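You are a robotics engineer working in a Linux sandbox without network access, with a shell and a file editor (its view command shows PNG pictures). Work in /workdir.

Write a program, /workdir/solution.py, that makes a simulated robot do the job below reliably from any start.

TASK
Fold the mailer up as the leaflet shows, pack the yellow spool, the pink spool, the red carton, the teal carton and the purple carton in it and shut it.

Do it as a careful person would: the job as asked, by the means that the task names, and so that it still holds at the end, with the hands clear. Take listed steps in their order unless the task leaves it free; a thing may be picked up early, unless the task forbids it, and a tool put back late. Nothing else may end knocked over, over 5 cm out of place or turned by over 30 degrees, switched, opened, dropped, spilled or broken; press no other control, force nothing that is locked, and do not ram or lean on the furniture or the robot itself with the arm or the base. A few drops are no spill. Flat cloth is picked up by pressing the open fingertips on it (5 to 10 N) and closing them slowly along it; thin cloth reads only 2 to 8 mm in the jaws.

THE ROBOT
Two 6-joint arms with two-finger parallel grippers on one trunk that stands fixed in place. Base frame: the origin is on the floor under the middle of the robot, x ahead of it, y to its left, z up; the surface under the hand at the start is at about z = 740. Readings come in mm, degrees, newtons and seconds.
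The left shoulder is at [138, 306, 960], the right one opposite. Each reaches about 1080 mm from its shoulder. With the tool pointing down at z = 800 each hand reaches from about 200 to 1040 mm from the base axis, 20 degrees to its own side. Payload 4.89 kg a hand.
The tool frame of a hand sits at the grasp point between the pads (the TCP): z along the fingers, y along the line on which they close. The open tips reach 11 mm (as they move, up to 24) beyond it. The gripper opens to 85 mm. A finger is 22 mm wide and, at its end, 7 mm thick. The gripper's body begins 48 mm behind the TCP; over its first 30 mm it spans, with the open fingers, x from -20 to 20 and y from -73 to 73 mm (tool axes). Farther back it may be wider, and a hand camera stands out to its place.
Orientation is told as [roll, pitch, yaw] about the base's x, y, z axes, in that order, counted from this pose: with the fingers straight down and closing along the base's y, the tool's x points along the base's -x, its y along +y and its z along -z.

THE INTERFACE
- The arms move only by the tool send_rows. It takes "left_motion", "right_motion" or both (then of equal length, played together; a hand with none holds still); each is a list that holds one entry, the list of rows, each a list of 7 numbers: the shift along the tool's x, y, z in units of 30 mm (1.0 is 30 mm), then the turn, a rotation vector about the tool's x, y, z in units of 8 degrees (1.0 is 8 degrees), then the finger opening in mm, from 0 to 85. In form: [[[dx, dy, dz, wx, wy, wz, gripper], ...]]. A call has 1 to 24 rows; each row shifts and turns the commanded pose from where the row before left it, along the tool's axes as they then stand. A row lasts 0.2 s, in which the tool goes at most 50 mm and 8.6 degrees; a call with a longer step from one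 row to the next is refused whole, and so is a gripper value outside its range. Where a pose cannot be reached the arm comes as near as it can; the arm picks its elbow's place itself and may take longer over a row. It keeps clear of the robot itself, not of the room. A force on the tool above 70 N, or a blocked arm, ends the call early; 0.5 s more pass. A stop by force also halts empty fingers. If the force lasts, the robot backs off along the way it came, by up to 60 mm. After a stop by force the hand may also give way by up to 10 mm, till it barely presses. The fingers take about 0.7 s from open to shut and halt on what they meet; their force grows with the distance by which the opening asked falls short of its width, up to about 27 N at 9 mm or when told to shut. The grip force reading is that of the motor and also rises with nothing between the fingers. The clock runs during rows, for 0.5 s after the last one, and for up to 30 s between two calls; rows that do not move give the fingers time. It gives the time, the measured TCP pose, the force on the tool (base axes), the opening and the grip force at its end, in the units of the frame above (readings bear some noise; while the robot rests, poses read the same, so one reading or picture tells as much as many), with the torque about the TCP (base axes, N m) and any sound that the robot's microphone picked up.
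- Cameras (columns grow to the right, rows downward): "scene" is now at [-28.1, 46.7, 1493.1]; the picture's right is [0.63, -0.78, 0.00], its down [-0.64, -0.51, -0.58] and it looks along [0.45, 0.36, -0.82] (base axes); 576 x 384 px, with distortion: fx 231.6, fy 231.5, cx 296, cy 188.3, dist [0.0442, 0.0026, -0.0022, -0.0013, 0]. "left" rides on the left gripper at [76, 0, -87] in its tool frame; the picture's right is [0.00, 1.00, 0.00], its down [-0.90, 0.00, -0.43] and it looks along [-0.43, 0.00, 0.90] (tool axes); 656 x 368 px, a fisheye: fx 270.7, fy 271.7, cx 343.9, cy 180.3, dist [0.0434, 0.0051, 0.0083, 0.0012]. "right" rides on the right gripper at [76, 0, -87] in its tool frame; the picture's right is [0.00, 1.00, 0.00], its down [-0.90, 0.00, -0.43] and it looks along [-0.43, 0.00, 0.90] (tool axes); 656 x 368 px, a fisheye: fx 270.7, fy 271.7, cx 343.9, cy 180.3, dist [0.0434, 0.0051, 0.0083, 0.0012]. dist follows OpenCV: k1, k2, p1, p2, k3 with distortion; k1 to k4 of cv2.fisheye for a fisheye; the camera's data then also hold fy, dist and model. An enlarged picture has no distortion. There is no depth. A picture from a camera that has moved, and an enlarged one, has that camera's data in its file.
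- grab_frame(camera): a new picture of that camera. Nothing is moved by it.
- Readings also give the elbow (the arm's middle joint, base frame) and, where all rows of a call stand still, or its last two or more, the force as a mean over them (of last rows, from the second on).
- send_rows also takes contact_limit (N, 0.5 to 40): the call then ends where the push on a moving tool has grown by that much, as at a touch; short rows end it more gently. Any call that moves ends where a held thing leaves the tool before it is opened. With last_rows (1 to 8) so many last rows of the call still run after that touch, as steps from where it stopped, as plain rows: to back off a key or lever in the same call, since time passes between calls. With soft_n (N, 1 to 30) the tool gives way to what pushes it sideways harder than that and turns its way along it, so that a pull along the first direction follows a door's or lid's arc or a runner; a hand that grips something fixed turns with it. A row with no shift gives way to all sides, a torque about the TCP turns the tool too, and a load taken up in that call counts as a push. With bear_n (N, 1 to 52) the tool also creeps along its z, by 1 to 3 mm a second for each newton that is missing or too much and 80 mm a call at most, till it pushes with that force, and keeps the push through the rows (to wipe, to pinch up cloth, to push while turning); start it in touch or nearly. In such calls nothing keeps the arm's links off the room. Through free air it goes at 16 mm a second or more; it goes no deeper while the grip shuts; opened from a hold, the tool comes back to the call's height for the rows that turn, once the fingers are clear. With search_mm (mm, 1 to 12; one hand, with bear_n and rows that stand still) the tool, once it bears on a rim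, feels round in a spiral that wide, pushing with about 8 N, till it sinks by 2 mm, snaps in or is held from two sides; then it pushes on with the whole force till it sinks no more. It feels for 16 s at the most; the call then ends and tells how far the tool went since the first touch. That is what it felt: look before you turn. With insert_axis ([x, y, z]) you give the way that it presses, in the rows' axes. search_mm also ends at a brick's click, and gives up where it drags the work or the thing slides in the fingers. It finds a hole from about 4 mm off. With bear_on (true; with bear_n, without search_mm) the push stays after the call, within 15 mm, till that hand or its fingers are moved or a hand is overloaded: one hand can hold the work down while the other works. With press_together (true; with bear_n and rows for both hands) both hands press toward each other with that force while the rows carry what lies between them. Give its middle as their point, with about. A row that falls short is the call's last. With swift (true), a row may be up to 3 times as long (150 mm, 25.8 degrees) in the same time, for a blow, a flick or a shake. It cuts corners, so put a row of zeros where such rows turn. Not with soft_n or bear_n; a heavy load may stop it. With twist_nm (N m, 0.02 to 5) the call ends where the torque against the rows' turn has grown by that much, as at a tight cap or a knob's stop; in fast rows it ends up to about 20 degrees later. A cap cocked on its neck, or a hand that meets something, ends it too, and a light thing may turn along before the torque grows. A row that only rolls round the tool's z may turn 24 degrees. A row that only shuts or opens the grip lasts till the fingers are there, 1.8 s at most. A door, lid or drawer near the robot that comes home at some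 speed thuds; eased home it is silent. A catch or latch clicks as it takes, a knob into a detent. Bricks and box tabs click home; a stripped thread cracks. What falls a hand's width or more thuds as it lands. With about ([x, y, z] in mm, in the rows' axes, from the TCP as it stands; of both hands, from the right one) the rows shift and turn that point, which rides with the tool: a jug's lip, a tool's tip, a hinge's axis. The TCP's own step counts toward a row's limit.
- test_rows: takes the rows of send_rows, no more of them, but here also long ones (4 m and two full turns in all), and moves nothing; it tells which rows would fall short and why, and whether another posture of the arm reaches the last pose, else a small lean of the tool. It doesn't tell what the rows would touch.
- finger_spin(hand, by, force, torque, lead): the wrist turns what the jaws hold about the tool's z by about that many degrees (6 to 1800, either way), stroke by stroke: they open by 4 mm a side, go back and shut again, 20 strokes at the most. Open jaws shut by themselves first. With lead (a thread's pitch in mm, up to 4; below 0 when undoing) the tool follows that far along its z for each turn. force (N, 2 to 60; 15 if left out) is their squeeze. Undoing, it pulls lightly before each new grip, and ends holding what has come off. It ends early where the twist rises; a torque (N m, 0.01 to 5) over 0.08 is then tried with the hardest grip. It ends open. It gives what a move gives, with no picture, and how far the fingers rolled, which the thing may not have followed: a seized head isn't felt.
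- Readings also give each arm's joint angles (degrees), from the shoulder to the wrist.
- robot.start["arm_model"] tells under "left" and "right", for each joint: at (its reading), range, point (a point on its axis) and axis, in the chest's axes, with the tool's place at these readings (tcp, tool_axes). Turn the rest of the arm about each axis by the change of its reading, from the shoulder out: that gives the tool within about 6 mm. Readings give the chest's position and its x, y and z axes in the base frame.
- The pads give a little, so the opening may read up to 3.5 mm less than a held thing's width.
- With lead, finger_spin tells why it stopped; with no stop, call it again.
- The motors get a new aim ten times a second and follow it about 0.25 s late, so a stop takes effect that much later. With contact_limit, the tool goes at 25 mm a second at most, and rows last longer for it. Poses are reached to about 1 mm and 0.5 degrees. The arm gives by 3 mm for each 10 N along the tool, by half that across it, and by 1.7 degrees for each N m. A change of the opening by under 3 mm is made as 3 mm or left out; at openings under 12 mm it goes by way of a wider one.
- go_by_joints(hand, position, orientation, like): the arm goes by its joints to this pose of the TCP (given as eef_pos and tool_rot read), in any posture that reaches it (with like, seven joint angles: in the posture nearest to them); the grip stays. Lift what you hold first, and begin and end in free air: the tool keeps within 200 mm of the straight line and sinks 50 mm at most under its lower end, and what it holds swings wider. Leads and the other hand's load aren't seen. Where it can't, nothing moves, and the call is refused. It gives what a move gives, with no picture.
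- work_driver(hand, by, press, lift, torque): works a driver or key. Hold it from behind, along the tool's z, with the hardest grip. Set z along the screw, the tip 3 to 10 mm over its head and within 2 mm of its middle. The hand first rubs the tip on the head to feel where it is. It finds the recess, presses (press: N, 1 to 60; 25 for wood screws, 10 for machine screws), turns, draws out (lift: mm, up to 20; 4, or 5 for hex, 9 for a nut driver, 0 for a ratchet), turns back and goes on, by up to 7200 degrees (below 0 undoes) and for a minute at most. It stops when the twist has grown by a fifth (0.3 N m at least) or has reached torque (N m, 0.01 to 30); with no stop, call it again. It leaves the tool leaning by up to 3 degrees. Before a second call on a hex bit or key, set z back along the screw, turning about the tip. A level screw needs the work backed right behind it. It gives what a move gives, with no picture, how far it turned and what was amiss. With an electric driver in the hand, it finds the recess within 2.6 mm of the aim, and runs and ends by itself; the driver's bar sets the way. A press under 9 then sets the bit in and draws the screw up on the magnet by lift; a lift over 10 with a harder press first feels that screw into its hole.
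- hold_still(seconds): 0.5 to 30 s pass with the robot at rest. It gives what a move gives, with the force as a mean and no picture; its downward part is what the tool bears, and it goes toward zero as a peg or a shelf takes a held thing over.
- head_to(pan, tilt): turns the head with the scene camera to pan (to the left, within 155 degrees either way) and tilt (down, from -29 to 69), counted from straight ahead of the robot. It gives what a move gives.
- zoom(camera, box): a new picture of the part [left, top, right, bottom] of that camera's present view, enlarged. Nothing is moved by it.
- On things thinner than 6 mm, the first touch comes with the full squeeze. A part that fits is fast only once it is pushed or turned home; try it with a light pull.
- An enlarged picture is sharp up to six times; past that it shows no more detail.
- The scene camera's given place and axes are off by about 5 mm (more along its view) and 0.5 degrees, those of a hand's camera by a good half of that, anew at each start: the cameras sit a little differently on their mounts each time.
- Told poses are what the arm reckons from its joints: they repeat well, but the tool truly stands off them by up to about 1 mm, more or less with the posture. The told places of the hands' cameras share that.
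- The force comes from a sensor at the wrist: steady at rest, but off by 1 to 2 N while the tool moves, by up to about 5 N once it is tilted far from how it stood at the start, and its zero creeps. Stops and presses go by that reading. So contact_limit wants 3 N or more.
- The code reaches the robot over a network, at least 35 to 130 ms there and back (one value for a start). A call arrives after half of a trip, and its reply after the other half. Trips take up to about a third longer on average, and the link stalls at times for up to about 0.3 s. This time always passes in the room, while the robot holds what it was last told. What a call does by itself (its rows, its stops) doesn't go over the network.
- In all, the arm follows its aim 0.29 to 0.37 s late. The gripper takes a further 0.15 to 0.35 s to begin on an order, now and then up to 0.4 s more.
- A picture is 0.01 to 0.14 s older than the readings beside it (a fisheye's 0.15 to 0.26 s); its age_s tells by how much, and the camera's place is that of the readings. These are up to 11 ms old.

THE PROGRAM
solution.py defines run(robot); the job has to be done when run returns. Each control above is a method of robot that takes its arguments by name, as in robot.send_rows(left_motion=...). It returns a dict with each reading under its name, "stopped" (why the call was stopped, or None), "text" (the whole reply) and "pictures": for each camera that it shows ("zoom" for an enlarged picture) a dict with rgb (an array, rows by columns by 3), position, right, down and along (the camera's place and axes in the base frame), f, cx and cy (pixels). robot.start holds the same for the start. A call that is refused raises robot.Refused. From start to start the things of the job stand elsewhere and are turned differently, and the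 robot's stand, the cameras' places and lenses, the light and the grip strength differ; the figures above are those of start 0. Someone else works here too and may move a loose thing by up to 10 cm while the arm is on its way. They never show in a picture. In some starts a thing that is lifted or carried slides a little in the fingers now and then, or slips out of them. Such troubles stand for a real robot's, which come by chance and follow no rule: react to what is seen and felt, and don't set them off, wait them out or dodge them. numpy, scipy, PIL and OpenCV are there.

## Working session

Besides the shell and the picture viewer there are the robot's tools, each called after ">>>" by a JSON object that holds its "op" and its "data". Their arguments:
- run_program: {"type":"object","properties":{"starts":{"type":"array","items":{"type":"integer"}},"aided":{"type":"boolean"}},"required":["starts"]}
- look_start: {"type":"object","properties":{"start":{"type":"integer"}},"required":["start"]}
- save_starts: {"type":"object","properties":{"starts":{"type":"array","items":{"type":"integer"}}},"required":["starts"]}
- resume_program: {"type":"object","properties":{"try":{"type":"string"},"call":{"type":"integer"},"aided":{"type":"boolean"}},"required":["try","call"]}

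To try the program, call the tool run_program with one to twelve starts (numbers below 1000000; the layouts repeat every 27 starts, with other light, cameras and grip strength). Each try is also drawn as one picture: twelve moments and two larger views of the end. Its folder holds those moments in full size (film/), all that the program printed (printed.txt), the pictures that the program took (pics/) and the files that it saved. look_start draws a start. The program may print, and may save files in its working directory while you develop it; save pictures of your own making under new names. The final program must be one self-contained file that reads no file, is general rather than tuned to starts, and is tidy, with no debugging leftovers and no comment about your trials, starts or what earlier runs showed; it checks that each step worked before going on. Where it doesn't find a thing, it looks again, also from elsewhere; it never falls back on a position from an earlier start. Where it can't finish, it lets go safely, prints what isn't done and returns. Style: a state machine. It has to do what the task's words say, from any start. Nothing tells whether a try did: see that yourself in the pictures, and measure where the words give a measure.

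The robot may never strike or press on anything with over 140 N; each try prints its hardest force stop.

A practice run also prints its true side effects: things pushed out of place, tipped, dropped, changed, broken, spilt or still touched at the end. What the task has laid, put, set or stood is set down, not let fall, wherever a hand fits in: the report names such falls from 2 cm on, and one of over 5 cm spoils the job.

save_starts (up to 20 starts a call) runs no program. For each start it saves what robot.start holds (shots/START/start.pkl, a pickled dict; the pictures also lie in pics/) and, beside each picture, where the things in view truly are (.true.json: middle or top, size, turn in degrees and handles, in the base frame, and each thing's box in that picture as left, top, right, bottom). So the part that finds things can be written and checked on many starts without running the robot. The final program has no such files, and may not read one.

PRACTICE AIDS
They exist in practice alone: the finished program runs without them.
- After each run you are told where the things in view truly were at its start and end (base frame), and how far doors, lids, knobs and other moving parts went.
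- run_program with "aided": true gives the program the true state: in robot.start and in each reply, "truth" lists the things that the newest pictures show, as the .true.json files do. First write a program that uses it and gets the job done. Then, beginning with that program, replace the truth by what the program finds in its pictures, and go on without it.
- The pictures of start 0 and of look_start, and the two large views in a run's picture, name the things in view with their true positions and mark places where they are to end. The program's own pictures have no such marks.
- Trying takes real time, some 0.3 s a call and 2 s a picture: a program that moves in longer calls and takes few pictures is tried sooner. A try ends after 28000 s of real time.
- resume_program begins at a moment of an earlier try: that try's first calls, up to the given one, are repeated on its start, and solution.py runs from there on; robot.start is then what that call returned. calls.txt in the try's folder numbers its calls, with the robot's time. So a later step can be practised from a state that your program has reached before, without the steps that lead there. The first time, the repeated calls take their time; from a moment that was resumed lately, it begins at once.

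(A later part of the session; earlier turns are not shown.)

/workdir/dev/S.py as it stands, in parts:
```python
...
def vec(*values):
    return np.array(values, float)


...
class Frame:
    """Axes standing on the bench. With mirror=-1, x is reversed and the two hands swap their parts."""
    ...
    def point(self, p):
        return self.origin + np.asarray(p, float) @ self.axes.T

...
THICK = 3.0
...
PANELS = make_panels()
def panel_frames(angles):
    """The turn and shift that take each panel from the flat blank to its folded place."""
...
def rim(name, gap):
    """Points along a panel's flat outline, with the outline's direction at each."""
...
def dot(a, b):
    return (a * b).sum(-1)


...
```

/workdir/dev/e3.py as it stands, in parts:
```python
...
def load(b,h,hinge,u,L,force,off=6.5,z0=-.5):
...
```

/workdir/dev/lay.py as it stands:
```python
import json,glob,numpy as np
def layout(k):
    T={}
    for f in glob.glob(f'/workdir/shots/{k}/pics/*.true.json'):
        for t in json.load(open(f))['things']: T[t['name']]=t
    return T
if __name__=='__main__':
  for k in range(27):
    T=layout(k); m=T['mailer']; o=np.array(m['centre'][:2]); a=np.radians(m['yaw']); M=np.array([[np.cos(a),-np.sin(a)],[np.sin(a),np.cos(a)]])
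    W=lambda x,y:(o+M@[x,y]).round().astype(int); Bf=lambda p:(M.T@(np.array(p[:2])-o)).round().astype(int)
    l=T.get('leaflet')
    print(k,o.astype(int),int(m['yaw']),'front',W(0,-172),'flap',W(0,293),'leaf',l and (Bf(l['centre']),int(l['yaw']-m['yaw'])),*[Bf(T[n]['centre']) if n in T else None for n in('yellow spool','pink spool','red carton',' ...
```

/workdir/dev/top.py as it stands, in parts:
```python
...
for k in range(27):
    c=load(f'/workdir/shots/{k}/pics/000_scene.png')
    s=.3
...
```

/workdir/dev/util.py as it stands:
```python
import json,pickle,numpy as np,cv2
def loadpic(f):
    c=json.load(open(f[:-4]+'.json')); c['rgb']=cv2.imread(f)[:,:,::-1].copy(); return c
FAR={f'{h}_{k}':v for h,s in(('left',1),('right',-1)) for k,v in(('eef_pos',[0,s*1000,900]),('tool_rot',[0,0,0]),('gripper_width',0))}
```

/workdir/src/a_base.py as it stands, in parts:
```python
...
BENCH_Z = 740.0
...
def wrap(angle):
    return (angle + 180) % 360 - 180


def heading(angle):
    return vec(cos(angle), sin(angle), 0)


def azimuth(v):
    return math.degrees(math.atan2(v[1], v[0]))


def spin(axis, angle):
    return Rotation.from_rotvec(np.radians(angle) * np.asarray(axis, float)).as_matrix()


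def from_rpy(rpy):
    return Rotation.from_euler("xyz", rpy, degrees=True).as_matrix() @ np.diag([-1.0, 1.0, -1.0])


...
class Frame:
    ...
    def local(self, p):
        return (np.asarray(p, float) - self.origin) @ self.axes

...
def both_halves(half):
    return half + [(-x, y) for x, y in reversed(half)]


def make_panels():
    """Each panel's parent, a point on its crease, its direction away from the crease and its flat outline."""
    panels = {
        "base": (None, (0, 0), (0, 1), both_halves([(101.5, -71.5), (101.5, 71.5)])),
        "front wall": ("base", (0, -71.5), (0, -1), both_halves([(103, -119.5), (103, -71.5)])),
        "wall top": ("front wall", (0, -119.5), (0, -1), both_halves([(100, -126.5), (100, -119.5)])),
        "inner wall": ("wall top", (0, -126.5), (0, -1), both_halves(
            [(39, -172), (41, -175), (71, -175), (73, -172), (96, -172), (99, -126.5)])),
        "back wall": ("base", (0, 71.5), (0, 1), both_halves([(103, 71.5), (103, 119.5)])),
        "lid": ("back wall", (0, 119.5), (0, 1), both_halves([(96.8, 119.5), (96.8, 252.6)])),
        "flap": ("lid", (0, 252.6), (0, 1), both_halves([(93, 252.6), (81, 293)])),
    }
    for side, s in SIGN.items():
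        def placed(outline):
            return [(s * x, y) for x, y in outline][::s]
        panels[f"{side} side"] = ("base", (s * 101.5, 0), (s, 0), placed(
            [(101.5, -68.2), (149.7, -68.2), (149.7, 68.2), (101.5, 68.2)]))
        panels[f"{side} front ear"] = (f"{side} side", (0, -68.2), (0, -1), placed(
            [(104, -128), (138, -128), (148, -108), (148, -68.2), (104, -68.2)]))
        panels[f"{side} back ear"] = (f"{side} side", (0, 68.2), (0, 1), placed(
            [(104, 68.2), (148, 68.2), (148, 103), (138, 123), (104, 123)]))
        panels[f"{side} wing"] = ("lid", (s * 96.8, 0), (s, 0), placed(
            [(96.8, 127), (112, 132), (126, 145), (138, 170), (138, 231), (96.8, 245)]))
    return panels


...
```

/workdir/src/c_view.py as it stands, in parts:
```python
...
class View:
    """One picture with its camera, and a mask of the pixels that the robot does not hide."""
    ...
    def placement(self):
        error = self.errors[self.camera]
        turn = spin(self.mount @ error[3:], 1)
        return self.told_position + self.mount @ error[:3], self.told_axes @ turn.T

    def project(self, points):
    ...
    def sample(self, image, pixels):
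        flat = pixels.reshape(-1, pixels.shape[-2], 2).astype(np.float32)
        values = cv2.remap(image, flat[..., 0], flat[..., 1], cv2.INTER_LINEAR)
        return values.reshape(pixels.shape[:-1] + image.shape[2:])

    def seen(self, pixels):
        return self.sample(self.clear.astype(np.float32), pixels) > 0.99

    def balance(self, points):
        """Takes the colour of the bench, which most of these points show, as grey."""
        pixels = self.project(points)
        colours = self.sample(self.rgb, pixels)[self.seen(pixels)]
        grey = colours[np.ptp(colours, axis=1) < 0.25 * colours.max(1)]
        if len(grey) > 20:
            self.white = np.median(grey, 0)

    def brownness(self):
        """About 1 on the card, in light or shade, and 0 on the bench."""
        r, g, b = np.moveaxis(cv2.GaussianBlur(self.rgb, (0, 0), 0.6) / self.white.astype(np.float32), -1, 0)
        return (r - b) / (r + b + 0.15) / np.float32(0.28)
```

View /workdir/dev/m.png

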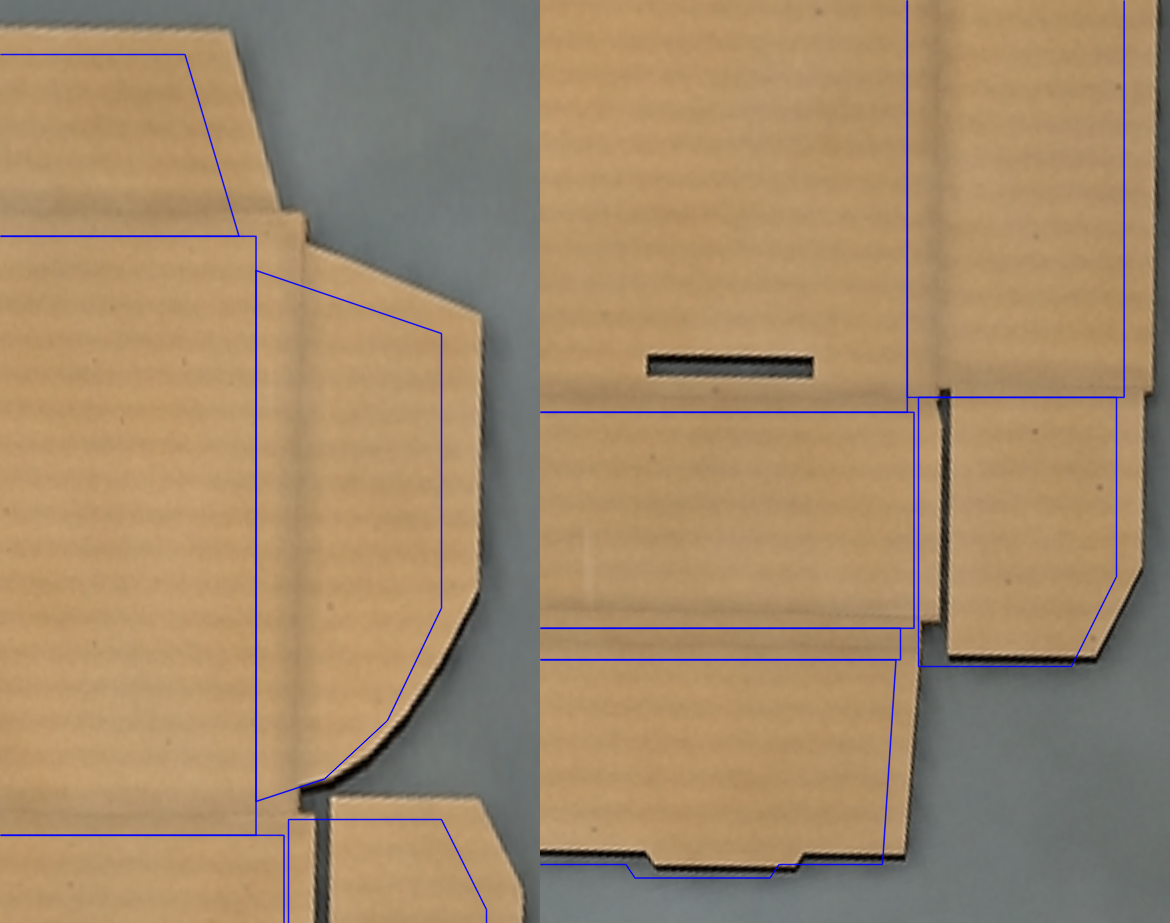

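```bash
cd /workdir/src; python3 - <<'E'
s=open('c_view.py').read()
i=s.index('    def brownness')
s=s[:i]+'''    def colours(self):
        """The picture in units of the bench's grey."""
        return cv2.GaussianBlur(self.rgb, (0, 0), 0.6) / self.white.astype(np.float32)


def brownness(colours):
    """About 1 on the card, in light or shade, and 0 on the bench."""
    r, b = colours[..., 0], colours[..., 2]
    return (r - b) / (r + b + 0.15) / 0.28


def is_card(colours):
    r, g, b = np.moveaxis(colours, -1, 0)
    return (brownness(colours) > 0.45) & (g - b > 0.3 * (r - b)) & (g - b < 0.8 * (r - b))


def grid(xs, ys, z=0.0):
    gx, gy = np.meshgrid(xs, ys)
    return np.stack([gx, gy, np.full(gx.shape, z)], -1)
'''
open('c_view.py','w').write(s)
E
cat > d_fit.py <<'E'


# ---------------------------------------------------------------- fitting the mailer to pictures

RIMS = {name: rim(name, 5) for name in PANELS}


def place_panels(pose, angles):
    frame = Frame(pose)
    return {name: (frame.axes @ turn, frame.point(shift)) for name, (turn, shift) in panel_frames(angles).items()}


def draw_panel(view, image, name, turn, shift):
    corners = np.array([(*p, 0) for p in PANELS[name][3]], float)
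    outline = np.concatenate([np.linspace(a, b, 5)[:-1] for a, b in zip(corners, np.roll(corners, -1, 0))])
    for height in (0, THICK / 2, THICK):
        pixels = view.project((outline + Z * height) @ turn.T + shift)
        cv2.fillPoly(image, [np.round(pixels * 8).astype(np.int32)], 1, shift=3)


def facing_rim(view, name, turn, shift):
    """The rim of the panel's face toward the camera: flat points, pixels, outward normals, pixels per mm."""
    points, along = RIMS[name]
    upper = (view.placement()[0] - shift) @ turn[:, 2] > THICK / 2
    points = points + Z * THICK * upper
    placed = points @ turn.T + shift
    pixels = view.project(placed)
    tangent = view.project(placed + along @ turn.T) - pixels
    normal = tangent[:, ::-1] * (1, -1) / (np.linalg.norm(tangent, axis=1, keepdims=True) + 1e-9)
    scale = view.lens["f"] / np.linalg.norm(placed - view.placement()[0], axis=1)
    return points, pixels, normal * (-1 if upper else 1), scale


def match_outline(view, pose, angles, reach):
    """Pairs points on the model's outline with the card's edge in the picture, up to reach mm away."""
    panels, colours = place_panels(pose, angles), view.colours()
    shape = np.zeros(view.clear.shape, np.uint8)
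    for name, placing in panels.items():
        draw_panel(view, shape, name, *placing)
    shape = shape.astype(np.float32)
    matches, expected = [], 0
    for name, placing in panels.items():
        points, pixels, normal, scale = facing_rim(view, name, *placing)
        step = np.maximum(scale * 0.5, 0.35)[:, None]
        offsets = np.arange(-2 * reach - 5, 2 * reach + 6) * step
        line = pixels[:, None] + normal[:, None] * offsets[..., None]
        mid, near = 2 * reach + 5, min(2 * reach + 4, 9)
        usable = ((view.sample(shape, line[:, mid + near:]) < 0.1).all(1)
                  & view.seen(line[:, mid - near:mid + near + 1]).all(1))
        expected += usable.sum()
        profile = view.sample(colours, line)
        warmth, brown = profile[..., 0] - profile[..., 2], brownness(profile)
        drop = warmth[:, 2:-6] + warmth[:, 3:-5] - warmth[:, 5:-3] - warmth[:, 6:-2]
        fair = is_card(profile[:, :-8]) & (brown[:, 8:] < 0.75 * brown[:, :-8]) & view.seen(line[:, 8:])
        rows, best = np.arange(len(points)), (drop * fair)[:, 1:-1].argmax(1) + 1
        a, b, c = (drop[rows, best + i] for i in (-1, 0, 1))
        good = usable & fair[rows, best] & (b > 0.1) & (b >= a) & (b >= c)
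        offset = (best + 4 - mid + 0.5 * (a - c) / np.minimum(a - 2 * b + c, -1e-6))[:, None] * step
        if good.any():
            matches.append((view, name, points[good], (pixels + normal * offset)[good],
                            (normal / scale[:, None])[good]))
    return matches, expected


def misfit(matches, pose, angles):
    panels = place_panels(pose, angles)
    return np.concatenate([dot(view.project(points @ panels[name][0].T + panels[name][1]) - found, normal)
                           for view, name, points, found, normal in matches])


def fit_mailer(views, pose, angles, loose=(), cameras=(), reaches=(10, 4, 2)):
    """Refines the pose, the loose creases and the errors of the named cameras.

    Returns the pose, the angles and the share of the outline in view that lies on an edge of card.
    """
    errors = views[0].errors
    values = np.concatenate([pose, [angles[name] for name in loose], *(errors[c] for c in cameras)])
    spread = np.concatenate([[30, 30, 10], [6] * len(loose), *([3, 3, 3, 0.3, 0.3, 0.3] for _ in cameras)])
    prior = np.concatenate([values[:3 + len(loose)], np.zeros(6 * len(cameras))])

    def unpack(v):
        for camera, error in zip(cameras, v[3 + len(loose):].reshape(-1, 6)):
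            errors[camera] = error
        return v[:3], {**angles, **dict(zip(loose, v[3:]))}

    for reach in reaches:
        found = [match_outline(view, *unpack(values), reach) for view in views]
        matches = [m for some, _ in found for m in some]
        if sum(len(m[2]) for m in matches) < 15:
            return pose, angles, 0.0
        for _ in range(4):
            r = misfit(matches, *unpack(values))
            nudges = np.diag(spread * 0.01)
            slope = np.stack([misfit(matches, *unpack(values + n)) - r for n in nudges], 1) / (spread * 0.01)
            weight = 0.5 / (1 + (r / (0.25 * reach)) ** 2)
            normal = slope.T @ (slope * weight[:, None]) + np.diag(spread ** -2.0)
            values = values - np.linalg.solve(normal, slope.T @ (weight * r) + (values - prior) / spread ** 2)
    pose, angles = unpack(values)
    return pose, angles, (abs(misfit(matches, pose, angles)) < 1.5).sum() / sum(count for _, count in found)
E
cat > ../dev/cat <<'E'
#!/bin/bash
cd /workdir/src; cat [a-y]_*.py > ../dev/S.py
E
chmod +x ../dev/cat; ../dev/cat; cd ../dev; cat >> util.py <<'E'
def handview(f,h,err,g=0):
    import S
    c=loadpic(f); A=np.array([c['right'],c['down'],c['along']])
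    k=np.array([[0,1,0],[-.9027,0,-.4304],[-.4304,0,.9027]]); R=A.T@k
    u,_,vt=np.linalg.svd(R); R=u@vt
    rd=dict(FAR); rd[h+'_eef_pos']=np.array(c['position'])-R@[76,0,-87]; rd[h+'_tool_rot']=S.Rotation.from_matrix(R@np.diag([-1,1,-1.])).as_euler('xyz',degrees=True); rd[h+'_gripper_width']=g
    return S.View(c,h,R,rd,err)
E
cat > t2.py <<'E'
from S import *
from util import *
import glob,time,sys
np.set_printoptions(suppress=True,precision=2,linewidth=200)
res={}
for k,p0 in((7,(592,5,-106)),(41,(426,31,-87))):
  d=f'/workdir/runs/045_start{k}/pics/'
  L=sorted(glob.glob(d+'*left.png'))[1:4]; Rr=sorted(glob.glob(d+'*right.png'))[1:4]
  for use in(((0,1,2),(0,1,2)),((0,2),()),((),(0,2)),((0,1),()),((),(0,1)),((1,),(1,))):
    err={c:np.zeros(6) for c in('scene','left','right')}
    sc=loadpic(d+'000_scene.png'); mount=np.array([sc[a] for a in('right','down','along')]).T
    vs=[View(loadpic(d+'001_zoom.png'),'scene',mount,FAR,err)]+[handview(L[i],'left',err) for i in use[0]]+[handview(Rr[i],'right',err) for i in use[1]]
    for v in vs: v.balance(Frame(p0).point(grid(np.arange(-300,300,10),np.arange(-150,350,10))))
    t=time.time(); p,a,q=fit_mailer(vs,vec(*p0)+[3,-3,1],{},cameras=list(err),reaches=(16,6,3,2))
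    print(k,use,p,round(q,2),err['scene'],err['left'],err['right'],round(time.time()-t,1))
    if len(use[0])==3:
        for v in vs:
            m,n=match_outline(v,p,{},2); r=misfit(m,p,{}); print('   ',v.camera,n,len(r),r.mean().round(2),r.std().round(2))
            for x in m:
                for pt,e in zip(x[2],misfit([x],p,{})): res.setdefault((x[1].replace('left ','').replace('right ',''),abs(round(pt[0])),round(pt[1])),[]).append(-e)
last=None
for k in sorted(res):
    if k[0]!=last: print('\n',k[0],end=': '); last=k[0]
    print(f'{k[1]},{k[2]}:{np.median(res[k]):.1f}',end=' ')
E
python3 t2.py
```

```text
7 ((0, 1, 2), (0, 1, 2)) [ 591.36    4.35 -106.33] 0.96 [-1.36 -0.57  1.48 -0.2  -0.31 -0.2 ] [-4.23 -3.21  2.75 -0.46  0.11  0.17] [-1.33  4.74 -2.22 -0.12  0.1  -0.18] 2.5
    scene 298 296 0.05 0.53
    left 172 169 0.13 0.6
    left 246 243 0.04 0.56
    left 252 248 -0.06 0.54
    right 172 170 0.13 0.71
    right 251 250 -0.13 0.6
    right 175 173 0.02 0.69
7 ((0, 2), ()) [ 591.21    4.75 -106.28] 0.97 [-1.35 -0.49  1.37 -0.2  -0.34 -0.24] [-3.59 -1.79  2.85 -0.26  0.04  0.16] [0. 0. 0. 0. 0. 0.] 1.2
7 ((), (0, 2)) [ 592.17    4.   -106.49] 0.96 [-2.17 -1.    2.01 -0.19 -0.24 -0.06] [0. 0. 0. 0. 0. 0.] [-0.71  5.02 -2.29 -0.1   0.02 -0.08] 1.2
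7 ((0, 1), ()) [ 590.94    4.73 -106.28] 0.97 [-1.34 -0.36  1.22 -0.2  -0.33 -0.24] [-3.24 -1.63  2.96 -0.22  0.01  0.17] [0. 0. 0. 0. 0. 0.] 1.2
7 ((), (0, 1)) [ 591.64    3.87 -106.46] 0.96 [-1.9  -0.67  1.68 -0.19 -0.25 -0.09] [0. 0. 0. 0. 0. 0.] [ 0.13  4.35 -1.66 -0.17 -0.04 -0.05] 1.2
7 ((1,), (1,)) [ 593.1     3.55 -106.37] 0.96 [-1.09 -1.77  2.54 -0.19 -0.28 -0.16] [-3.83  0.77  2.97 -0.23  0.03  0.21] [-0.3   3.32 -1.4  -0.08  0.   -0.13] 1.2
41 ((0, 1, 2), (0, 1, 2)) [426.53  31.01 -86.97] 0.93 [ 2.01 -0.04 -0.69 -0.83  0.18 -0.  ] [-1.73 -0.71 -4.53 -0.04  0.03  0.14] [-2.5   6.19 -3.81  0.31 -0.    0.05] 2.6
    scene 303 302 0.06 0.67
    left 173 171 0.06 0.58
    left 250 237 -0.1 0.62
    left 196 196 -0.03 0.69
    right 174 170 -0.04 0.66
    right 256 239 -0.15 0.63
    right 178 178 -0.02 0.67
41 ((0, 2), ()) [426.98  30.91 -86.93] 0.95 [ 2.03 -0.42 -0.49 -0.82  0.19 -0.03] [-2.01 -1.42 -4.73 -0.13  0.06  0.07] [0. 0. 0. 0. 0. 0.] 1.1
41 ((), (0, 2)) [426.47  31.17 -87.04] 0.95 [ 1.86 -0.05 -0.77 -0.83  0.18  0.07] [0. 0. 0. 0. 0. 0.] [-2.86  4.45 -3.96  0.03  0.02  0.02] 1.1
41 ((0, 1), ()) [426.64  31.1  -86.96] 0.94 [ 1.96 -0.13 -0.68 -0.82  0.18 -0.  ] [-1.19 -0.11 -4.33  0.03 -0.04  0.09] [0. 0. 0. 0. 0. 0.] 1.0
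41 ((), (0, 1)) [425.92  30.95 -87.01] 0.94 [ 2.05  0.41 -1.1  -0.83  0.18  0.04] [0. 0. 0. 0. 0. 0.] [-1.64  4.84 -3.35  0.11 -0.11  0.09] 1.0
41 ((1,), (1,)) [428.45  32.06 -86.93] 0.93 [ 1.7  -1.34  0.45 -0.8   0.13 -0.02] [-0.54  0.84 -3.81 -0.09 -0.    0.08] [-2.57  2.12 -3.32  0.11 -0.12  0.04] 1.0

 back ear: 104,121:-0.7 106,123:0.1 111,123:0.6 116,123:0.7 121,123:0.7 126,123:0.6 131,123:0.6 136,123:0.4 139,120:0.2 142,116:0.2 144,110:0.2 147,106:0.1 148,71:0.0 148,76:-0.2 148,81:-0.1 148,86:-0.0 148,91:-0.1 148,96:-0.1 148,101:-0.1 
 back wall: 100,120:0.7 
 flap: 3,293:0.2 8,293:0.1 13,293:0.0 18,293:0.2 23,293:0.0 28,293:0.1 33,293:0.0 38,293:0.2 43,293:-0.1 48,293:0.0 53,293:0.0 58,293:0.1 63,293:-0.1 68,293:0.1 73,293:0.0 78,293:0.0 82,290:-0.3 83,285:-0.3 85,280:-0.3 86,275:-0.2 88,270:-0.3 89,265:-0.2 91,260:-0.3 92,255:0.0 
 front ear: 106,-128:0.6 111,-128:0.4 116,-128:0.2 121,-128:0.4 126,-128:0.3 131,-128:0.3 136,-128:0.2 139,-126:-0.2 142,-120:-0.2 144,-116:-0.3 147,-110:-0.2 148,-106:-0.4 148,-101:-0.3 148,-96:-0.4 148,-91:-0.2 148,-86:-0.3 148,-81:-0.4 148,-76:-0.3 148,-71:-0.1 
 front wall: 100,-120:0.7 
 inner wall: 2,-172:0.3 7,-172:0.3 12,-172:0.4 17,-172:0.2 22,-172:0.2 27,-172:0.4 32,-172:0.3 37,-172:0.5 40,-174:0.7 44,-175:0.4 48,-175:0.2 54,-175:0.4 58,-175:0.3 64,-175:0.2 68,-175:0.4 72,-174:0.5 75,-172:0.4 80,-172:0.3 84,-172:0.3 89,-172:0.2 94,-172:0.2 96,-169:-0.2 96,-164:-0.2 97,-159:-0.1 97,-154:-0.2 98,-149:-0.2 98,-144:-0.2 98,-139:-0.2 98,-134:-0.2 99,-129:-0.3 
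 lid: 94,253:0.7 97,122:1.0 97,245:1.8 97,250:1.2 
 side: 150,-66:-0.2 150,-61:-0.1 150,-56:-0.1 150,-51:-0.1 150,-45:-0.1 150,-40:-0.1 150,-35:-0.1 150,-30:-0.1 150,-25:-0.0 150,-20:-0.1 150,-15:-0.0 150,-10:-0.0 150,-5:-0.0 150,0:-0.0 150,5:-0.1 150,10:-0.1 150,15:0.0 150,20:0.0 150,25:0.1 150,30:0.0 150,35:0.0 150,40:0.1 150,45:0.1 150,51:0.0 150,56:0.0 150,61:0.0 150,66:-0.0 
 wing: 99,128:2.0 99,244:1.4 104,130:1.9 104,243:1.1 108,241:1.0 109,131:1.1 113,240:0.8 114,134:0.1 117,137:-0.2 117,238:0.7 121,140:-0.6 122,236:0.5 124,143:-1.4 127,147:-1.8 127,235:0.2 129,151:-1.3 131,155:-0.9 131,233:-0.1 133,160:-0.9 135,164:-0.8 136,232:-0.3 137,168:-1.0 138,173:-0.7 138,178:-0.7 138,183:-0.7 138,188:-0.5 138,193:-0.6 138,198:-0.7 138,203:-0.6 138,208:-0.6 138,213:-0.4 138,218:-0.6 138,223:-0.6 138,228:-0.8 
```

```bash
cd /workdir/src; python3 - <<'E'
s=open('a_base.py').read()
s=s.replace("[(39, -172), (41, -175), (71, -175), (73, -172), (96, -172), (99, -126.5)]","[(39, -172.3), (41, -175.3), (71, -175.3), (73, -172.3), (96, -172.3), (99, -126.5)]")
s=s.replace("[(104, -128), (138, -128), (148, -108), (148, -68.2), (104, -68.2)]","[(104, -128.3), (137.8, -128.3), (147.8, -108), (147.8, -68.2), (104, -68.2)]")
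s=s.replace("[(104, 68.2), (148, 68.2), (148, 103), (138, 123), (104, 123)]","[(104, 68.2), (147.8, 68.2), (147.8, 103.5), (138, 123.5), (104, 123.5)]")
s=s.replace("[(96.8, 127), (112, 132), (126, 145), (138, 170), (138, 231), (96.8, 245)]","[(96.8, 124.8), (106, 128.7), (117, 137.3), (126, 148), (137.4, 171), (137.4, 231.3), (96.8, 246.3)]")
s=s.replace("both_halves([(96.8, 119.5), (96.8, 252.6)])","both_halves([(98, 119.5), (98, 252.6)])")
s=s.replace("both_halves([(103, -119.5), (103, -71.5)])","both_halves([(103, -120), (103, -71.5)])").replace("both_halves([(103, 71.5), (103, 119.5)])","both_halves([(103, 71.5), (103, 120)])")
open('a_base.py','w').write(s)
E
cat > e_find.py <<'E'


# ---------------------------------------------------------------- finding things

MAP_CELL = 4
MAP = grid(np.arange(100, 1300, MAP_CELL), np.arange(-900, 1000, MAP_CELL), BENCH_Z)
ITEM_HEIGHT = 17
ITEMS = {  # length, width, range of hue
    "yellow spool": (50, 50, (42, 70)),
    "pink spool": (50, 50, (-40, -7)),
    "red carton": (52, 36, (-7, 17)),
    "teal carton": (52, 36, (160, 205)),
    "purple carton": (75, 32, (245, 295)),
}


def stamp(outlines, cell, radius):
    """Draws outlines, given in mm around the middle, into a square image."""
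    n = int(radius / cell)
    image = np.zeros((2 * n + 1, 2 * n + 1), np.float32)
    for outline in outlines:
        cv2.fillPoly(image, [np.round((outline[:, :2] / cell + n) * 8).astype(np.int32)], 1, shift=3)
    return image


def best_place(score, kernel):
    total = cv2.filter2D(score.astype(np.float32), -1, kernel, borderType=cv2.BORDER_CONSTANT)
    index = np.unravel_index(total.argmax(), total.shape)
    return total[index], index


def flat_outlines():
    return [np.array([(*p, 0) for p in panel[3]], float) for panel in PANELS.values()]


def find_blank(view):
    """The pose of the flat blank, or None."""
    pixels = view.project(MAP + Z * THICK)
    view.balance(MAP)
    score = np.where(is_card(view.sample(view.colours(), pixels)), 1, -1) * view.seen(pixels)
    guesses = []
    for yaw in range(-180, 180, 5):
        kernel = stamp([outline @ spin(Z, yaw).T for outline in flat_outlines()], MAP_CELL, 320)
        total, index = best_place(score, kernel)
        guesses.append((total, vec(*MAP[index][:2], yaw)))
    guesses.sort(key=lambda guess: -guess[0])
    turned = next(pose for _, pose in guesses if abs(wrap(pose[2] - guesses[0][1][2])) > 150)
    fits = []
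    for guess in (guesses[0][1], turned):
        view.balance(Frame(guess).point(grid(range(-220, 220, 10), range(-170, 330, 10))))
        fits.append(fit_mailer([view], guess, {}, reaches=(14, 8, 5)))
    pose, _, share = max(fits, key=lambda fit: fit[2])
    return pose if share > 0.45 and guesses[0][0] * MAP_CELL ** 2 > 50000 else None


def item_outline(name, yaw):
    length, width, _ = ITEMS[name]
    if length == width:
        return np.array([heading(a) * length / 2 for a in range(0, 360, 15)])
    return vec([1, 1, 0], [-1, 1, 0], [-1, -1, 0], [1, -1, 0]) * (length / 2, width / 2, 0) @ spin(Z, yaw).T


def has_hue(colours, name):
    hue, saturation, value = np.moveaxis(cv2.cvtColor(colours, cv2.COLOR_RGB2HSV), -1, 0)
    low, high = ITEMS[name][2]
    return ((hue - low) % 360 < high - low) & (saturation > 0.25) & (saturation * value > 0.15)


def fit_item(view, name, near, floor=0.0, span=70):
    """Fits a thing's silhouette to the picture. Returns its pose and how well it fits, up to 1."""
    top = vec(*near[:2], BENCH_Z + floor + ITEM_HEIGHT)
    points = top + grid(range(-span, span + 1), range(-span, span + 1))
    pixels = view.project(points)
    colours, seen = view.sample(view.colours(), pixels), view.seen(pixels)
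    own = has_hue(colours, name)
    pale = (colours.min(-1) > min(1.55, 205 / view.white.mean())) & ~is_card(colours)
    score = np.where(own, 1, np.where(pale, 0.6, -0.8)) * seen
    eye = view.placement()[0] - top
    shrink = eye[2] / (eye[2] + ITEM_HEIGHT)
    best = None
    for yaw in range(0, 180, 180 if ITEMS[name][0] == ITEMS[name][1] else 4):
        outline = item_outline(name, yaw)
        both = np.concatenate([outline, eye + (outline - eye) * shrink])[:, :2].astype(np.float32)
        kernel = stamp([cv2.convexHull(both)[:, 0]], 1, 68)
        total, index = best_place(score, kernel)
        if best is None or total > best[0]:
            best = total, index, yaw, kernel
    total, index, yaw, kernel = best
    impulse = np.zeros(score.shape, np.float32)
    impulse[index] = 1
    inside = cv2.filter2D(impulse, -1, kernel[::-1, ::-1].copy(), borderType=cv2.BORDER_CONSTANT) > 0.5
    around = ndimage.binary_dilation(inside, iterations=12) & ~ndimage.binary_dilation(inside, iterations=4)
    spill = ((own | pale) & seen)[around].mean()
    tinted = min(1, (own & seen)[inside].mean() / 0.1)
    return vec(*points[index][:2], yaw), (total / kernel.sum() - spill) * tinted


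def find_item(view, name, allowed):
    """The best match for a thing among the map's allowed cells: its pose and how well it fits."""
    pixels = view.project(MAP + Z * ITEM_HEIGHT)
    own = has_hue(view.sample(view.colours(), pixels), name) & view.seen(pixels) & allowed
    amount = cv2.blur(own.astype(np.float32), (13, 13))
    fits = [(None, 0.0)]
    for _ in range(4):
        index = np.unravel_index(amount.argmax(), amount.shape)
        if amount[index] < 0.04:
            break
        fits.append(fit_item(view, name, MAP[index]))
        cv2.circle(amount, (int(index[1]), int(index[0])), 14, 0, -1)
    return max(fits, key=lambda fit: fit[1])


def edge_strength(view, brightness, line, normal):
    """The median step in brightness across lines of points, toward the normal."""
    near, far = view.project(line - normal * 4), view.project(line + normal * 4)
    step = view.sample(brightness, far) - view.sample(brightness, near)
    return np.sort(step * (view.seen(near) & view.seen(far)), -1)[..., line.shape[-2] // 4:-line.shape[-2] // 4].mean(-1)


def find_bench(view, pose):
    """A frame at the bench's front right corner (x to the right, y to the wall), and the bench's depth."""
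    middle = Frame(pose).point((0, 60, 0))
    brightness = np.log(view.colours()[..., 2] + np.float32(0.1))

    def strongest(yaw, across, along, sign=1, turned=False):
        axes = spin(Z, yaw)[:, [1, 0, 2] if turned else [0, 1, 2]]
        steps = sign * edge_strength(view, brightness, middle + grid(along, across) @ axes.T, axes[:, 1])
        return steps.max(), across[steps.argmax()]

    lengthwise, outward = np.arange(-250, 350, 8), np.arange(120, 560, 2)
    yaw = max(np.arange(-170, -10, 1.0), key=lambda a: strongest(a, outward, lengthwise)[0])
    yaw = max(yaw + np.arange(-1, 1.1, 0.25), key=lambda a: strongest(a, outward, lengthwise)[0])
    back = strongest(yaw, outward, lengthwise)[1]
    right = strongest(yaw, np.arange(150, 700, 2), np.arange(back - 280, back - 20, 5), turned=True)[1]
    front = strongest(yaw, np.arange(back - 900, back - 450, 2), np.arange(right - 700, right, 6), -1)[1] if 0 else \
        strongest(yaw, np.arange(back - 900, back - 450, 2), np.arange(right - 700, right, 6), 1)[1]
    return Frame((*(middle + spin(Z, yaw) @ (right, front, 0))[:2], yaw)), back - front
E
../dev/cat; cd ../dev; cat >> util.py <<'E'
def startviews(k):
    import S
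    s=pickle.load(open(f'/workdir/shots/{k}/start.pkl','rb')); err={c:np.zeros(6) for c in('scene','left','right')}
    sc=s['pictures']['scene']; out={'scene':S.View(sc,'scene',np.array([sc[a] for a in('right','down','along')]).T,s,err)}
    for h in S.HANDS: out[h]=S.View(s['pictures'][h],h,S.from_rpy(s[h+'_tool_rot']),s,err)
    return out,s
E
cat > t3.py <<'E'
from S import *
from util import *
from lay import layout
import time
np.set_printoptions(suppress=True,precision=0,linewidth=200)
ims=[]
for k in range(27):
    t=time.time(); vs,s=startviews(k); v=vs['scene']; T=layout(k); m=T['mailer']
    p=find_blank(v)
    if p is None: print(k,'NONE'); continue
    b,d=find_bench(v,p); L=b.local(MAP); allowed=(L[...,0]<30)&(L[...,1]>-30)&(L[...,1]<d+30)
    out=[]
    for n in ITEMS:
        q,f=find_item(v,n,allowed); e='-' if q is None else f"{np.linalg.norm(q[:2]-T[n]['centre'][:2]):.0f}"+('' if 'spool' in n else f"/{(q[2]-T[n]['yaw']+90)%180-90:.0f}")
        out.append(f'{e}({f:.2f})')
    print(k,p-[*m['centre'][:2],m['yaw']],'bench',b.origin[:2],round(azimuth(b.axes[:,0]),1),d,*out,round(time.time()-t,1))
E
python3 t3.py
```

```text
0 [10.  4.  0.] bench [256. -99.] -90.5 648 16(0.73) -(0.00) 5/0(0.63) 786/86(0.48) 6/1(0.29) 3.1
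1 NONE
2 [-1. -4. -1.] bench [ 188. -106.] -135.5 628 9(0.67) 10(0.53) 4/4(0.60) 2/15(0.05) 3/7(0.30) 2.5
3 NONE
4 [10.  1. -0.] bench [ 256. -189.] -134.8 644 10(0.82) 9(0.82) 7/8(0.69) 12/1(0.13) 8/-11(0.37) 2.6
5 [-4. -6.  1.] bench [249. -46.] -90.3 642 -(0.00) -(0.00) 6/4(0.73) 7/3(0.31) 10/1(0.48) 2.2
6 [-4.  3. -1.] bench [ 181. -101.] -135.2 632 1(0.86) 6(0.91) 7/5(0.68) 9/0(0.24) 4/3(0.30) 2.4
7 [ 4. -7. -1.] bench [ 347. -488.] -91.3 646 14(0.69) 12(0.53) 7/-1(0.72) 1347/28(0.54) 9/-1(0.42) 2.8
8 [-11. -10.  -1.] bench [248. -53.] -89.8 634 -(0.00) -(0.00) 13/-3(0.70) 11/0(0.26) 13/-2(0.54) 2.1
9 [10. 10.  1.] bench [ 238. -199.] -135.0 634 17(0.84) 9(0.90) 14/-2(0.82) 18/-4(0.34) 13/2(0.47) 2.5
10 NONE
11 [ 7. -3.  0.] bench [ 215. -152.] -135.5 638 5(0.83) 10(0.90) 7/1(0.85) 8/-19(0.07) 6/-1(0.39) 2.8
12 [-3.  4.  1.] bench [315. -92.] -88.5 638 -(0.00) -(0.00) 9/3(0.80) 3/8(0.32) -(0.00) 2.5
13 [-6. -1. -1.] bench [ 214. -145.] -135.0 638 11(0.72) 5(0.85) 6/-5(0.64) 7/6(0.28) 3/0(0.30) 3.2
14 [ 6. -3. -0.] bench [ 264. -494.] -89.8 640 8(0.59) 6(0.23) 8/4(0.62) 6/-8(0.36) 9/-3(0.36) 3.7
15 [ 4.  2. -0.] bench [ 174. -118.] -135.0 644 13(0.78) 7(0.85) 4/4(0.72) 7/-4(0.36) 4/-1(0.21) 3.5
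16 [-11.   6.  -1.] bench [ 162. -115.] -135.0 628 12(0.84) 12(0.89) 15/2(0.67) -(0.00) 14/1(0.41) 2.9
17 [  3. -11.  -1.] bench [ 169. -122.] -136.0 646 12(0.78) 13(0.84) 11/5(0.80) 9/-8(0.21) 10/-2(0.26) 2.8
18 [5. 5. 1.] bench [312. -91.] -89.0 648 -(0.00) 4(0.15) 6/1(0.52) 7/-4(0.22) 9/0(0.21) 2.7
19 NONE
20 [11. -1.  0.] bench [227. -75.] -135.0 648 9(0.80) 15(0.80) 9/0(0.56) -(0.00) 14/-1(0.36) 2.5
21 [15.  3.  1.] bench [ 198. -172.] -135.0 648 16(0.76) 23(0.87) 15/1(0.82) 14/6(0.44) 18/-2(0.48) 2.7
22 [ 8.  9. -0.] bench [425. 207.] -90.0 480 -(0.00) 13(0.89) 7/0(0.72) 605/-49(0.02) 8/-3(0.44) 1.9
23 NONE
24 NONE
25 [-4.  3. -0.] bench [256. -85.] -89.8 634 -(0.00) -(0.00) 3/3(0.54) 11/-12(0.19) 7/-5(0.25) 2.2
26 [-1.  6.  1.] bench [ 184. -175.] -134.5 640 11(0.74) 7(0.80) 7/2(0.68) 2/-13(0.20) 4/1(0.43) 2.2
```

```bash
cd /workdir/dev; cat > t4.py <<'E'
from S import *
from util import *
from lay import layout
np.set_printoptions(suppress=True,precision=2,linewidth=200)
rows=[]
for k in(1,2,7,14,16,19,20,24):
    vs,s=startviews(k); v=vs['scene']; T=layout(k); m=T['mailer']; p=vec(*m['centre'][:2],m['yaw'])
    v.balance(MAP); w0=v.white; c0=v.sample(v.colours(),v.project(Frame(p).point(grid([0,10],[0,10]))))[0,0]
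    v.balance(Frame(p).point(grid(range(-220, 220, 10), range(-170, 330, 10))))
    c=v.sample(v.colours(),v.project(Frame(p).point(grid([0,10],[0,10]))))[0,0]
    print(k,w0,v.white,c0,brownness(c0),c,brownness(c),(c[1]-c[2])/(c[0]-c[2]),fit_mailer([v],p,{},reaches=(14,8,5))[2])
    r=[]
    for n in ITEMS:
        pts=vec(*T[n]['centre'][:2],757)+grid(range(-60,60),range(-60,60)); px=v.project(pts); col=v.sample(v.colours(),px)
        r+=[np.clip(col*110,0,255).astype(np.uint8)[:,:,::-1],np.dstack([has_hue(col,n)*255,(col.min(-1)>min(1.55,205/v.white.mean()))*255,~v.seen(px)*255]).astype(np.uint8)]
    rows.append(np.hstack(r))
cv2.imwrite('m.png',np.vstack(rows))
E
python3 t4.py
```

```text
1 [105.91 106.13 102.39] [100.   101.37  96.66] [1.58 1.24 0.87] 0.9691405 [1.67 1.3  0.93] 0.97200304 0.49608827 0.45454545454545453
2 [148.27 135.16 120.64] [134.3  122.69 108.41] [1.48 1.17 0.83] 0.9476667 [1.64 1.29 0.92] 0.9410354 0.5073351 0.6161971830985915
7 [129.74 131.21 126.58] [116.74 122.12 119.66] [1.55 1.24 0.91] 0.86826307 [1.72 1.33 0.97] 0.9499897 0.4798304 0.8480565371024735
14 [182.75 175.25 164.06] [147.04 145.3  134.87] [1.34 1.09 0.8 ] 0.85060894 [1.66 1.32 0.97] 0.8951045 0.5021334 0.8881118881118881
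16 [122.88 118.88 115.52] [103.06 102.22  98.11] [1.43 1.14 0.79] 0.9764746 [1.71 1.33 0.93] 1.0055648 0.5128704 0.615916955017301
19 [131.28 123.   117.21] [113.02 109.7  104.29] [1.41 1.14 0.79] 0.94049925 [1.64 1.28 0.89] 0.9993315 0.5186399 0.4392156862745098
20 [125.63 129.6  132.48] [115.22 121.   121.99] [1.52 1.2  0.87] 0.9058933 [1.65 1.29 0.95] 0.9165473 0.48441246 0.6491228070175439
24 [107.94 104.18  97.18] [100.3   97.62  90.12] [1.57 1.24 0.87] 0.96598744 [1.69 1.32 0.94] 0.96689314 0.5070758 0.4728682170542636
```

View /workdir/dev/m.png

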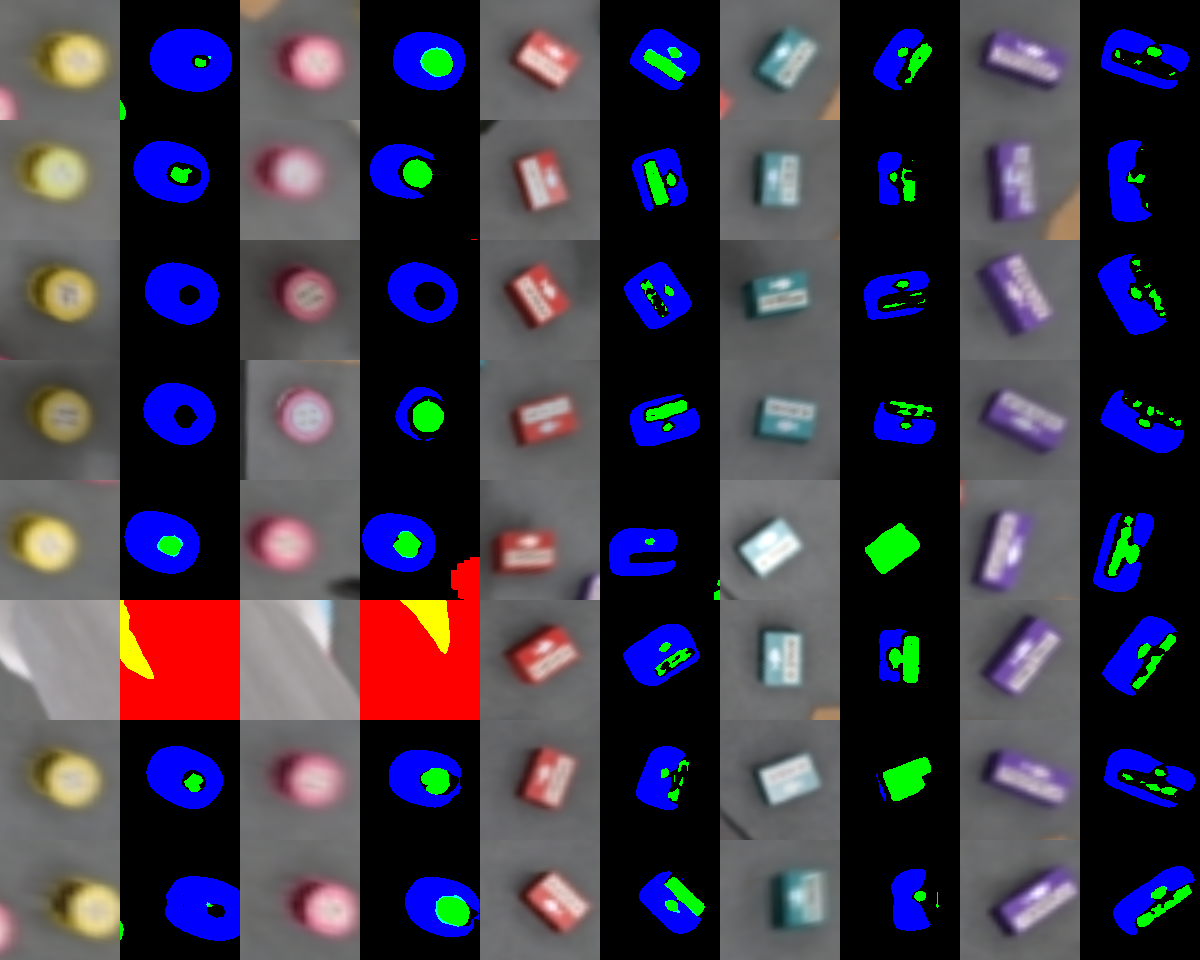

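```bash
cd /workdir/src; python3 - <<'E'
s=open('e_find.py').read()
s=s.replace("(saturation > 0.25) & (saturation * value > 0.15)","(saturation > 0.12) & (saturation * value > tint)").replace("def has_hue(colours, name):","def has_hue(colours, name, tint=0.11):")
s=s.replace("""    pale = (colours.min(-1) > min(1.55, 205 / view.white.mean())) & ~is_card(colours)
""","""    light = colours.max(-1)
    pale = (light > 1.22 * ndimage.grey_opening(light, (55, 55)) + 0.05) & ~is_card(colours)
""")
s=s.replace("""    own = has_hue(view.sample(view.colours(), pixels), name) & view.seen(pixels) & allowed
""","""    own = has_hue(view.sample(view.colours(), pixels), name, 0.08) & view.seen(pixels) & allowed
""")
s=s.replace("(own & seen)[inside].mean() / 0.1)","(has_hue(colours, name, 0.08) & seen)[inside].mean() / 0.15)")
i=s.index("    front = strongest(yaw, np.arange(back - 900"); j=s.index("    return Frame((*(middle")
s=s[:i]+"    front = strongest(yaw, np.arange(back - 900, back - 450, 2), np.arange(right - 450, right, 5))[1]\n"+s[j:]
s=s.replace("right = strongest(yaw, np.arange(150, 700, 2), np.arange(back - 280, back - 20, 5), turned=True)[1]","right = strongest(yaw, np.arange(200, 700, 2), np.arange(back - 280, back - 20, 5), turned=True)[1]")
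s=s.replace("brightness = np.log(view.colours()[..., 2] + np.float32(0.1))","brightness = np.log(view.colours()[..., 2] + np.float32(0.1))")
open('e_find.py','w').write(s)
s=open('d_fit.py').read()
s=s.replace("np.maximum(scale * 0.5, 0.35)","np.maximum(scale * 0.5, 0.55)").replace("brown[:, 8:] < 0.75 * brown[:, :-8]","brown[:, 8:] < 0.8 * brown[:, :-8]").replace("(b > 0.1)","(b > 0.08)")
s=s.replace("(normal / scale[:, None])[good]","(normal / np.maximum(scale, 0.7)[:, None])[good]")
open('d_fit.py','w').write(s)
E
../dev/cat; cd ../dev; sed -i 's/allowed=(L\[...,0\]<30)&(L\[...,1\]>-30)&(L\[...,1\]<d+30)/allowed=(L[...,0]<10)\&(L[...,1]>-10)\&(L[...,1]<d)\&(L[...,0]>-1200)/' t3.py; python3 t3.py
```

```text
0 [9. 4. 0.] bench [256. -99.] -90.5 648 21(0.62) -(0.00) 10/-8(0.91) 736/66(0.52) 9/-3(0.82) 4.0
1 [12. -1. -0.] bench [ 195. -242.] -135.8 650 32(0.62) 6(0.68) 9/2(0.83) 9/0(0.87) 11/1(0.91) 2.9
2 [-1. -3. -1.] bench [ 188. -106.] -135.5 628 12(0.65) 9(0.69) 4/4(0.84) 3/7(0.73) 3/-1(0.85) 2.9
3 [-21.   1.  -0.] bench [ 196. -149.] -135.0 622 35(0.77) 25(0.73) 19/12(0.91) 17/-4(0.73) 20/1(0.84) 2.7
4 [10.  1. -0.] bench [ 256. -189.] -134.8 644 3(0.70) 20(0.62) 11/4(0.95) 14/5(0.89) 12/-3(0.88) 2.8
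5 [-4. -6.  1.] bench [249. -45.] -90.5 642 -(0.00) -(0.00) 6/12(0.83) 6/-5(0.79) 9/-7(0.81) 2.7
6 [-4.  4. -1.] bench [ 182. -101.] -135.2 632 6(0.75) 14(0.72) 7/13(0.87) 9/-8(0.91) 6/-1(0.87) 2.7
7 [ 3. -7. -1.] bench [ 353. -496.] -90.5 646 17(0.73) 16(0.75) 7/-1(0.93) 8/4(0.88) 9/-1(0.87) 2.7
8 [-11. -10.  -1.] bench [248. -50.] -90.0 632 -(0.00) -(0.00) 9/-7(0.84) 10/4(0.92) 13/6(0.86) 3.8
9 [10.  9.  1.] bench [ 238. -200.] -135.0 634 7(0.70) 16(0.66) 18/-10(0.90) 18/8(0.84) 13/-2(0.81) 2.3
10 [ 3.  0. -0.] bench [ 194. -175.] -134.8 632 11(0.66) 10(0.72) 14/1(0.72) 6/-2(0.83) 5/1(0.88) 2.4
11 [ 7. -3.  0.] bench [ 215. -149.] -135.8 638 3(0.74) 19(0.70) 8/1(0.95) 9/1(0.72) 7/-1(0.91) 2.7
12 [-2.  4.  1.] bench [313. -92.] -88.5 640 4(0.02) -(0.00) 6/3(0.81) 5/-4(0.84) -(0.00) 2.8
13 [-6. -1. -1.] bench [ 212. -144.] -135.0 640 9(0.71) 13(0.75) 4/7(0.84) 5/-2(0.82) 4/4(0.87) 3.8
14 [ 6. -3. -0.] bench [ 267. -498.] -89.2 640 6(0.76) 9(0.71) 9/12(0.80) 9/-4(0.91) 9/-3(0.91) 3.6
15 [ 4.  3. -0.] bench [ 174. -118.] -135.0 644 6(0.68) 17(0.58) 11/12(0.82) 5/8(0.83) 7/-5(0.80) 3.6
16 [-11.   6.  -1.] bench [ 162. -115.] -135.0 628 18(0.81) 6(0.71) 14/6(0.99) 10/1(0.61) 13/1(0.90) 3.6
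17 [  4. -11.  -0.] bench [ 170. -122.] -136.0 646 25(0.73) 20(0.60) 16/9(0.76) 8/4(0.80) 9/6(0.83) 3.4
18 [3. 5. 1.] bench [308. -84.] -90.0 644 -(0.00) 8(0.30) 10/-3(0.91) 9/8(0.83) 12/8(0.78) 3.3
19 [ 7. -2. -1.] bench [252. -43.] -90.8 652 -(0.00) -(0.00) 14/-3(0.89) 3/1(0.85) 8/0(0.85) 2.5
20 [11. -1.  0.] bench [228. -76.] -135.0 648 2(0.73) 26(0.70) 13/-8(0.96) 10/1(0.65) 16/7(0.82) 2.6
21 [16.  3.  1.] bench [ 200. -171.] -135.2 646 12(0.72) 12(0.73) 16/9(0.93) 17/-2(0.88) 20/6(0.88) 3.4
22 [8. 9. 0.] bench [425. 207.] -90.0 482 -(0.00) 5(0.80) 454/-48(0.27) -(0.00) -(0.00) 1.7
23 [-8. -2. -0.] bench [ 321. -186.] -134.2 630 24(0.72) 5(0.79) 2/-12(0.80) 7/-2(0.72) 3/2(0.92) 2.4
24 [23.  5.  0.] bench [ 256. -113.] -136.0 652 52(0.63) 38(0.58) 20/-8(0.88) 24/4(0.86) 22/-5(0.85) 2.5
25 [-4.  3. -0.] bench [256. -85.] -89.8 634 -(0.00) 477(0.08) 5/-1(0.87) 5/0(0.86) 9/-1(0.83) 2.5
26 [-1.  6.  1.] bench [ 181. -177.] -134.2 642 16(0.62) 13(0.70) 10/14(0.75) 4/11(0.83) 4/1(0.87) 2.6
```

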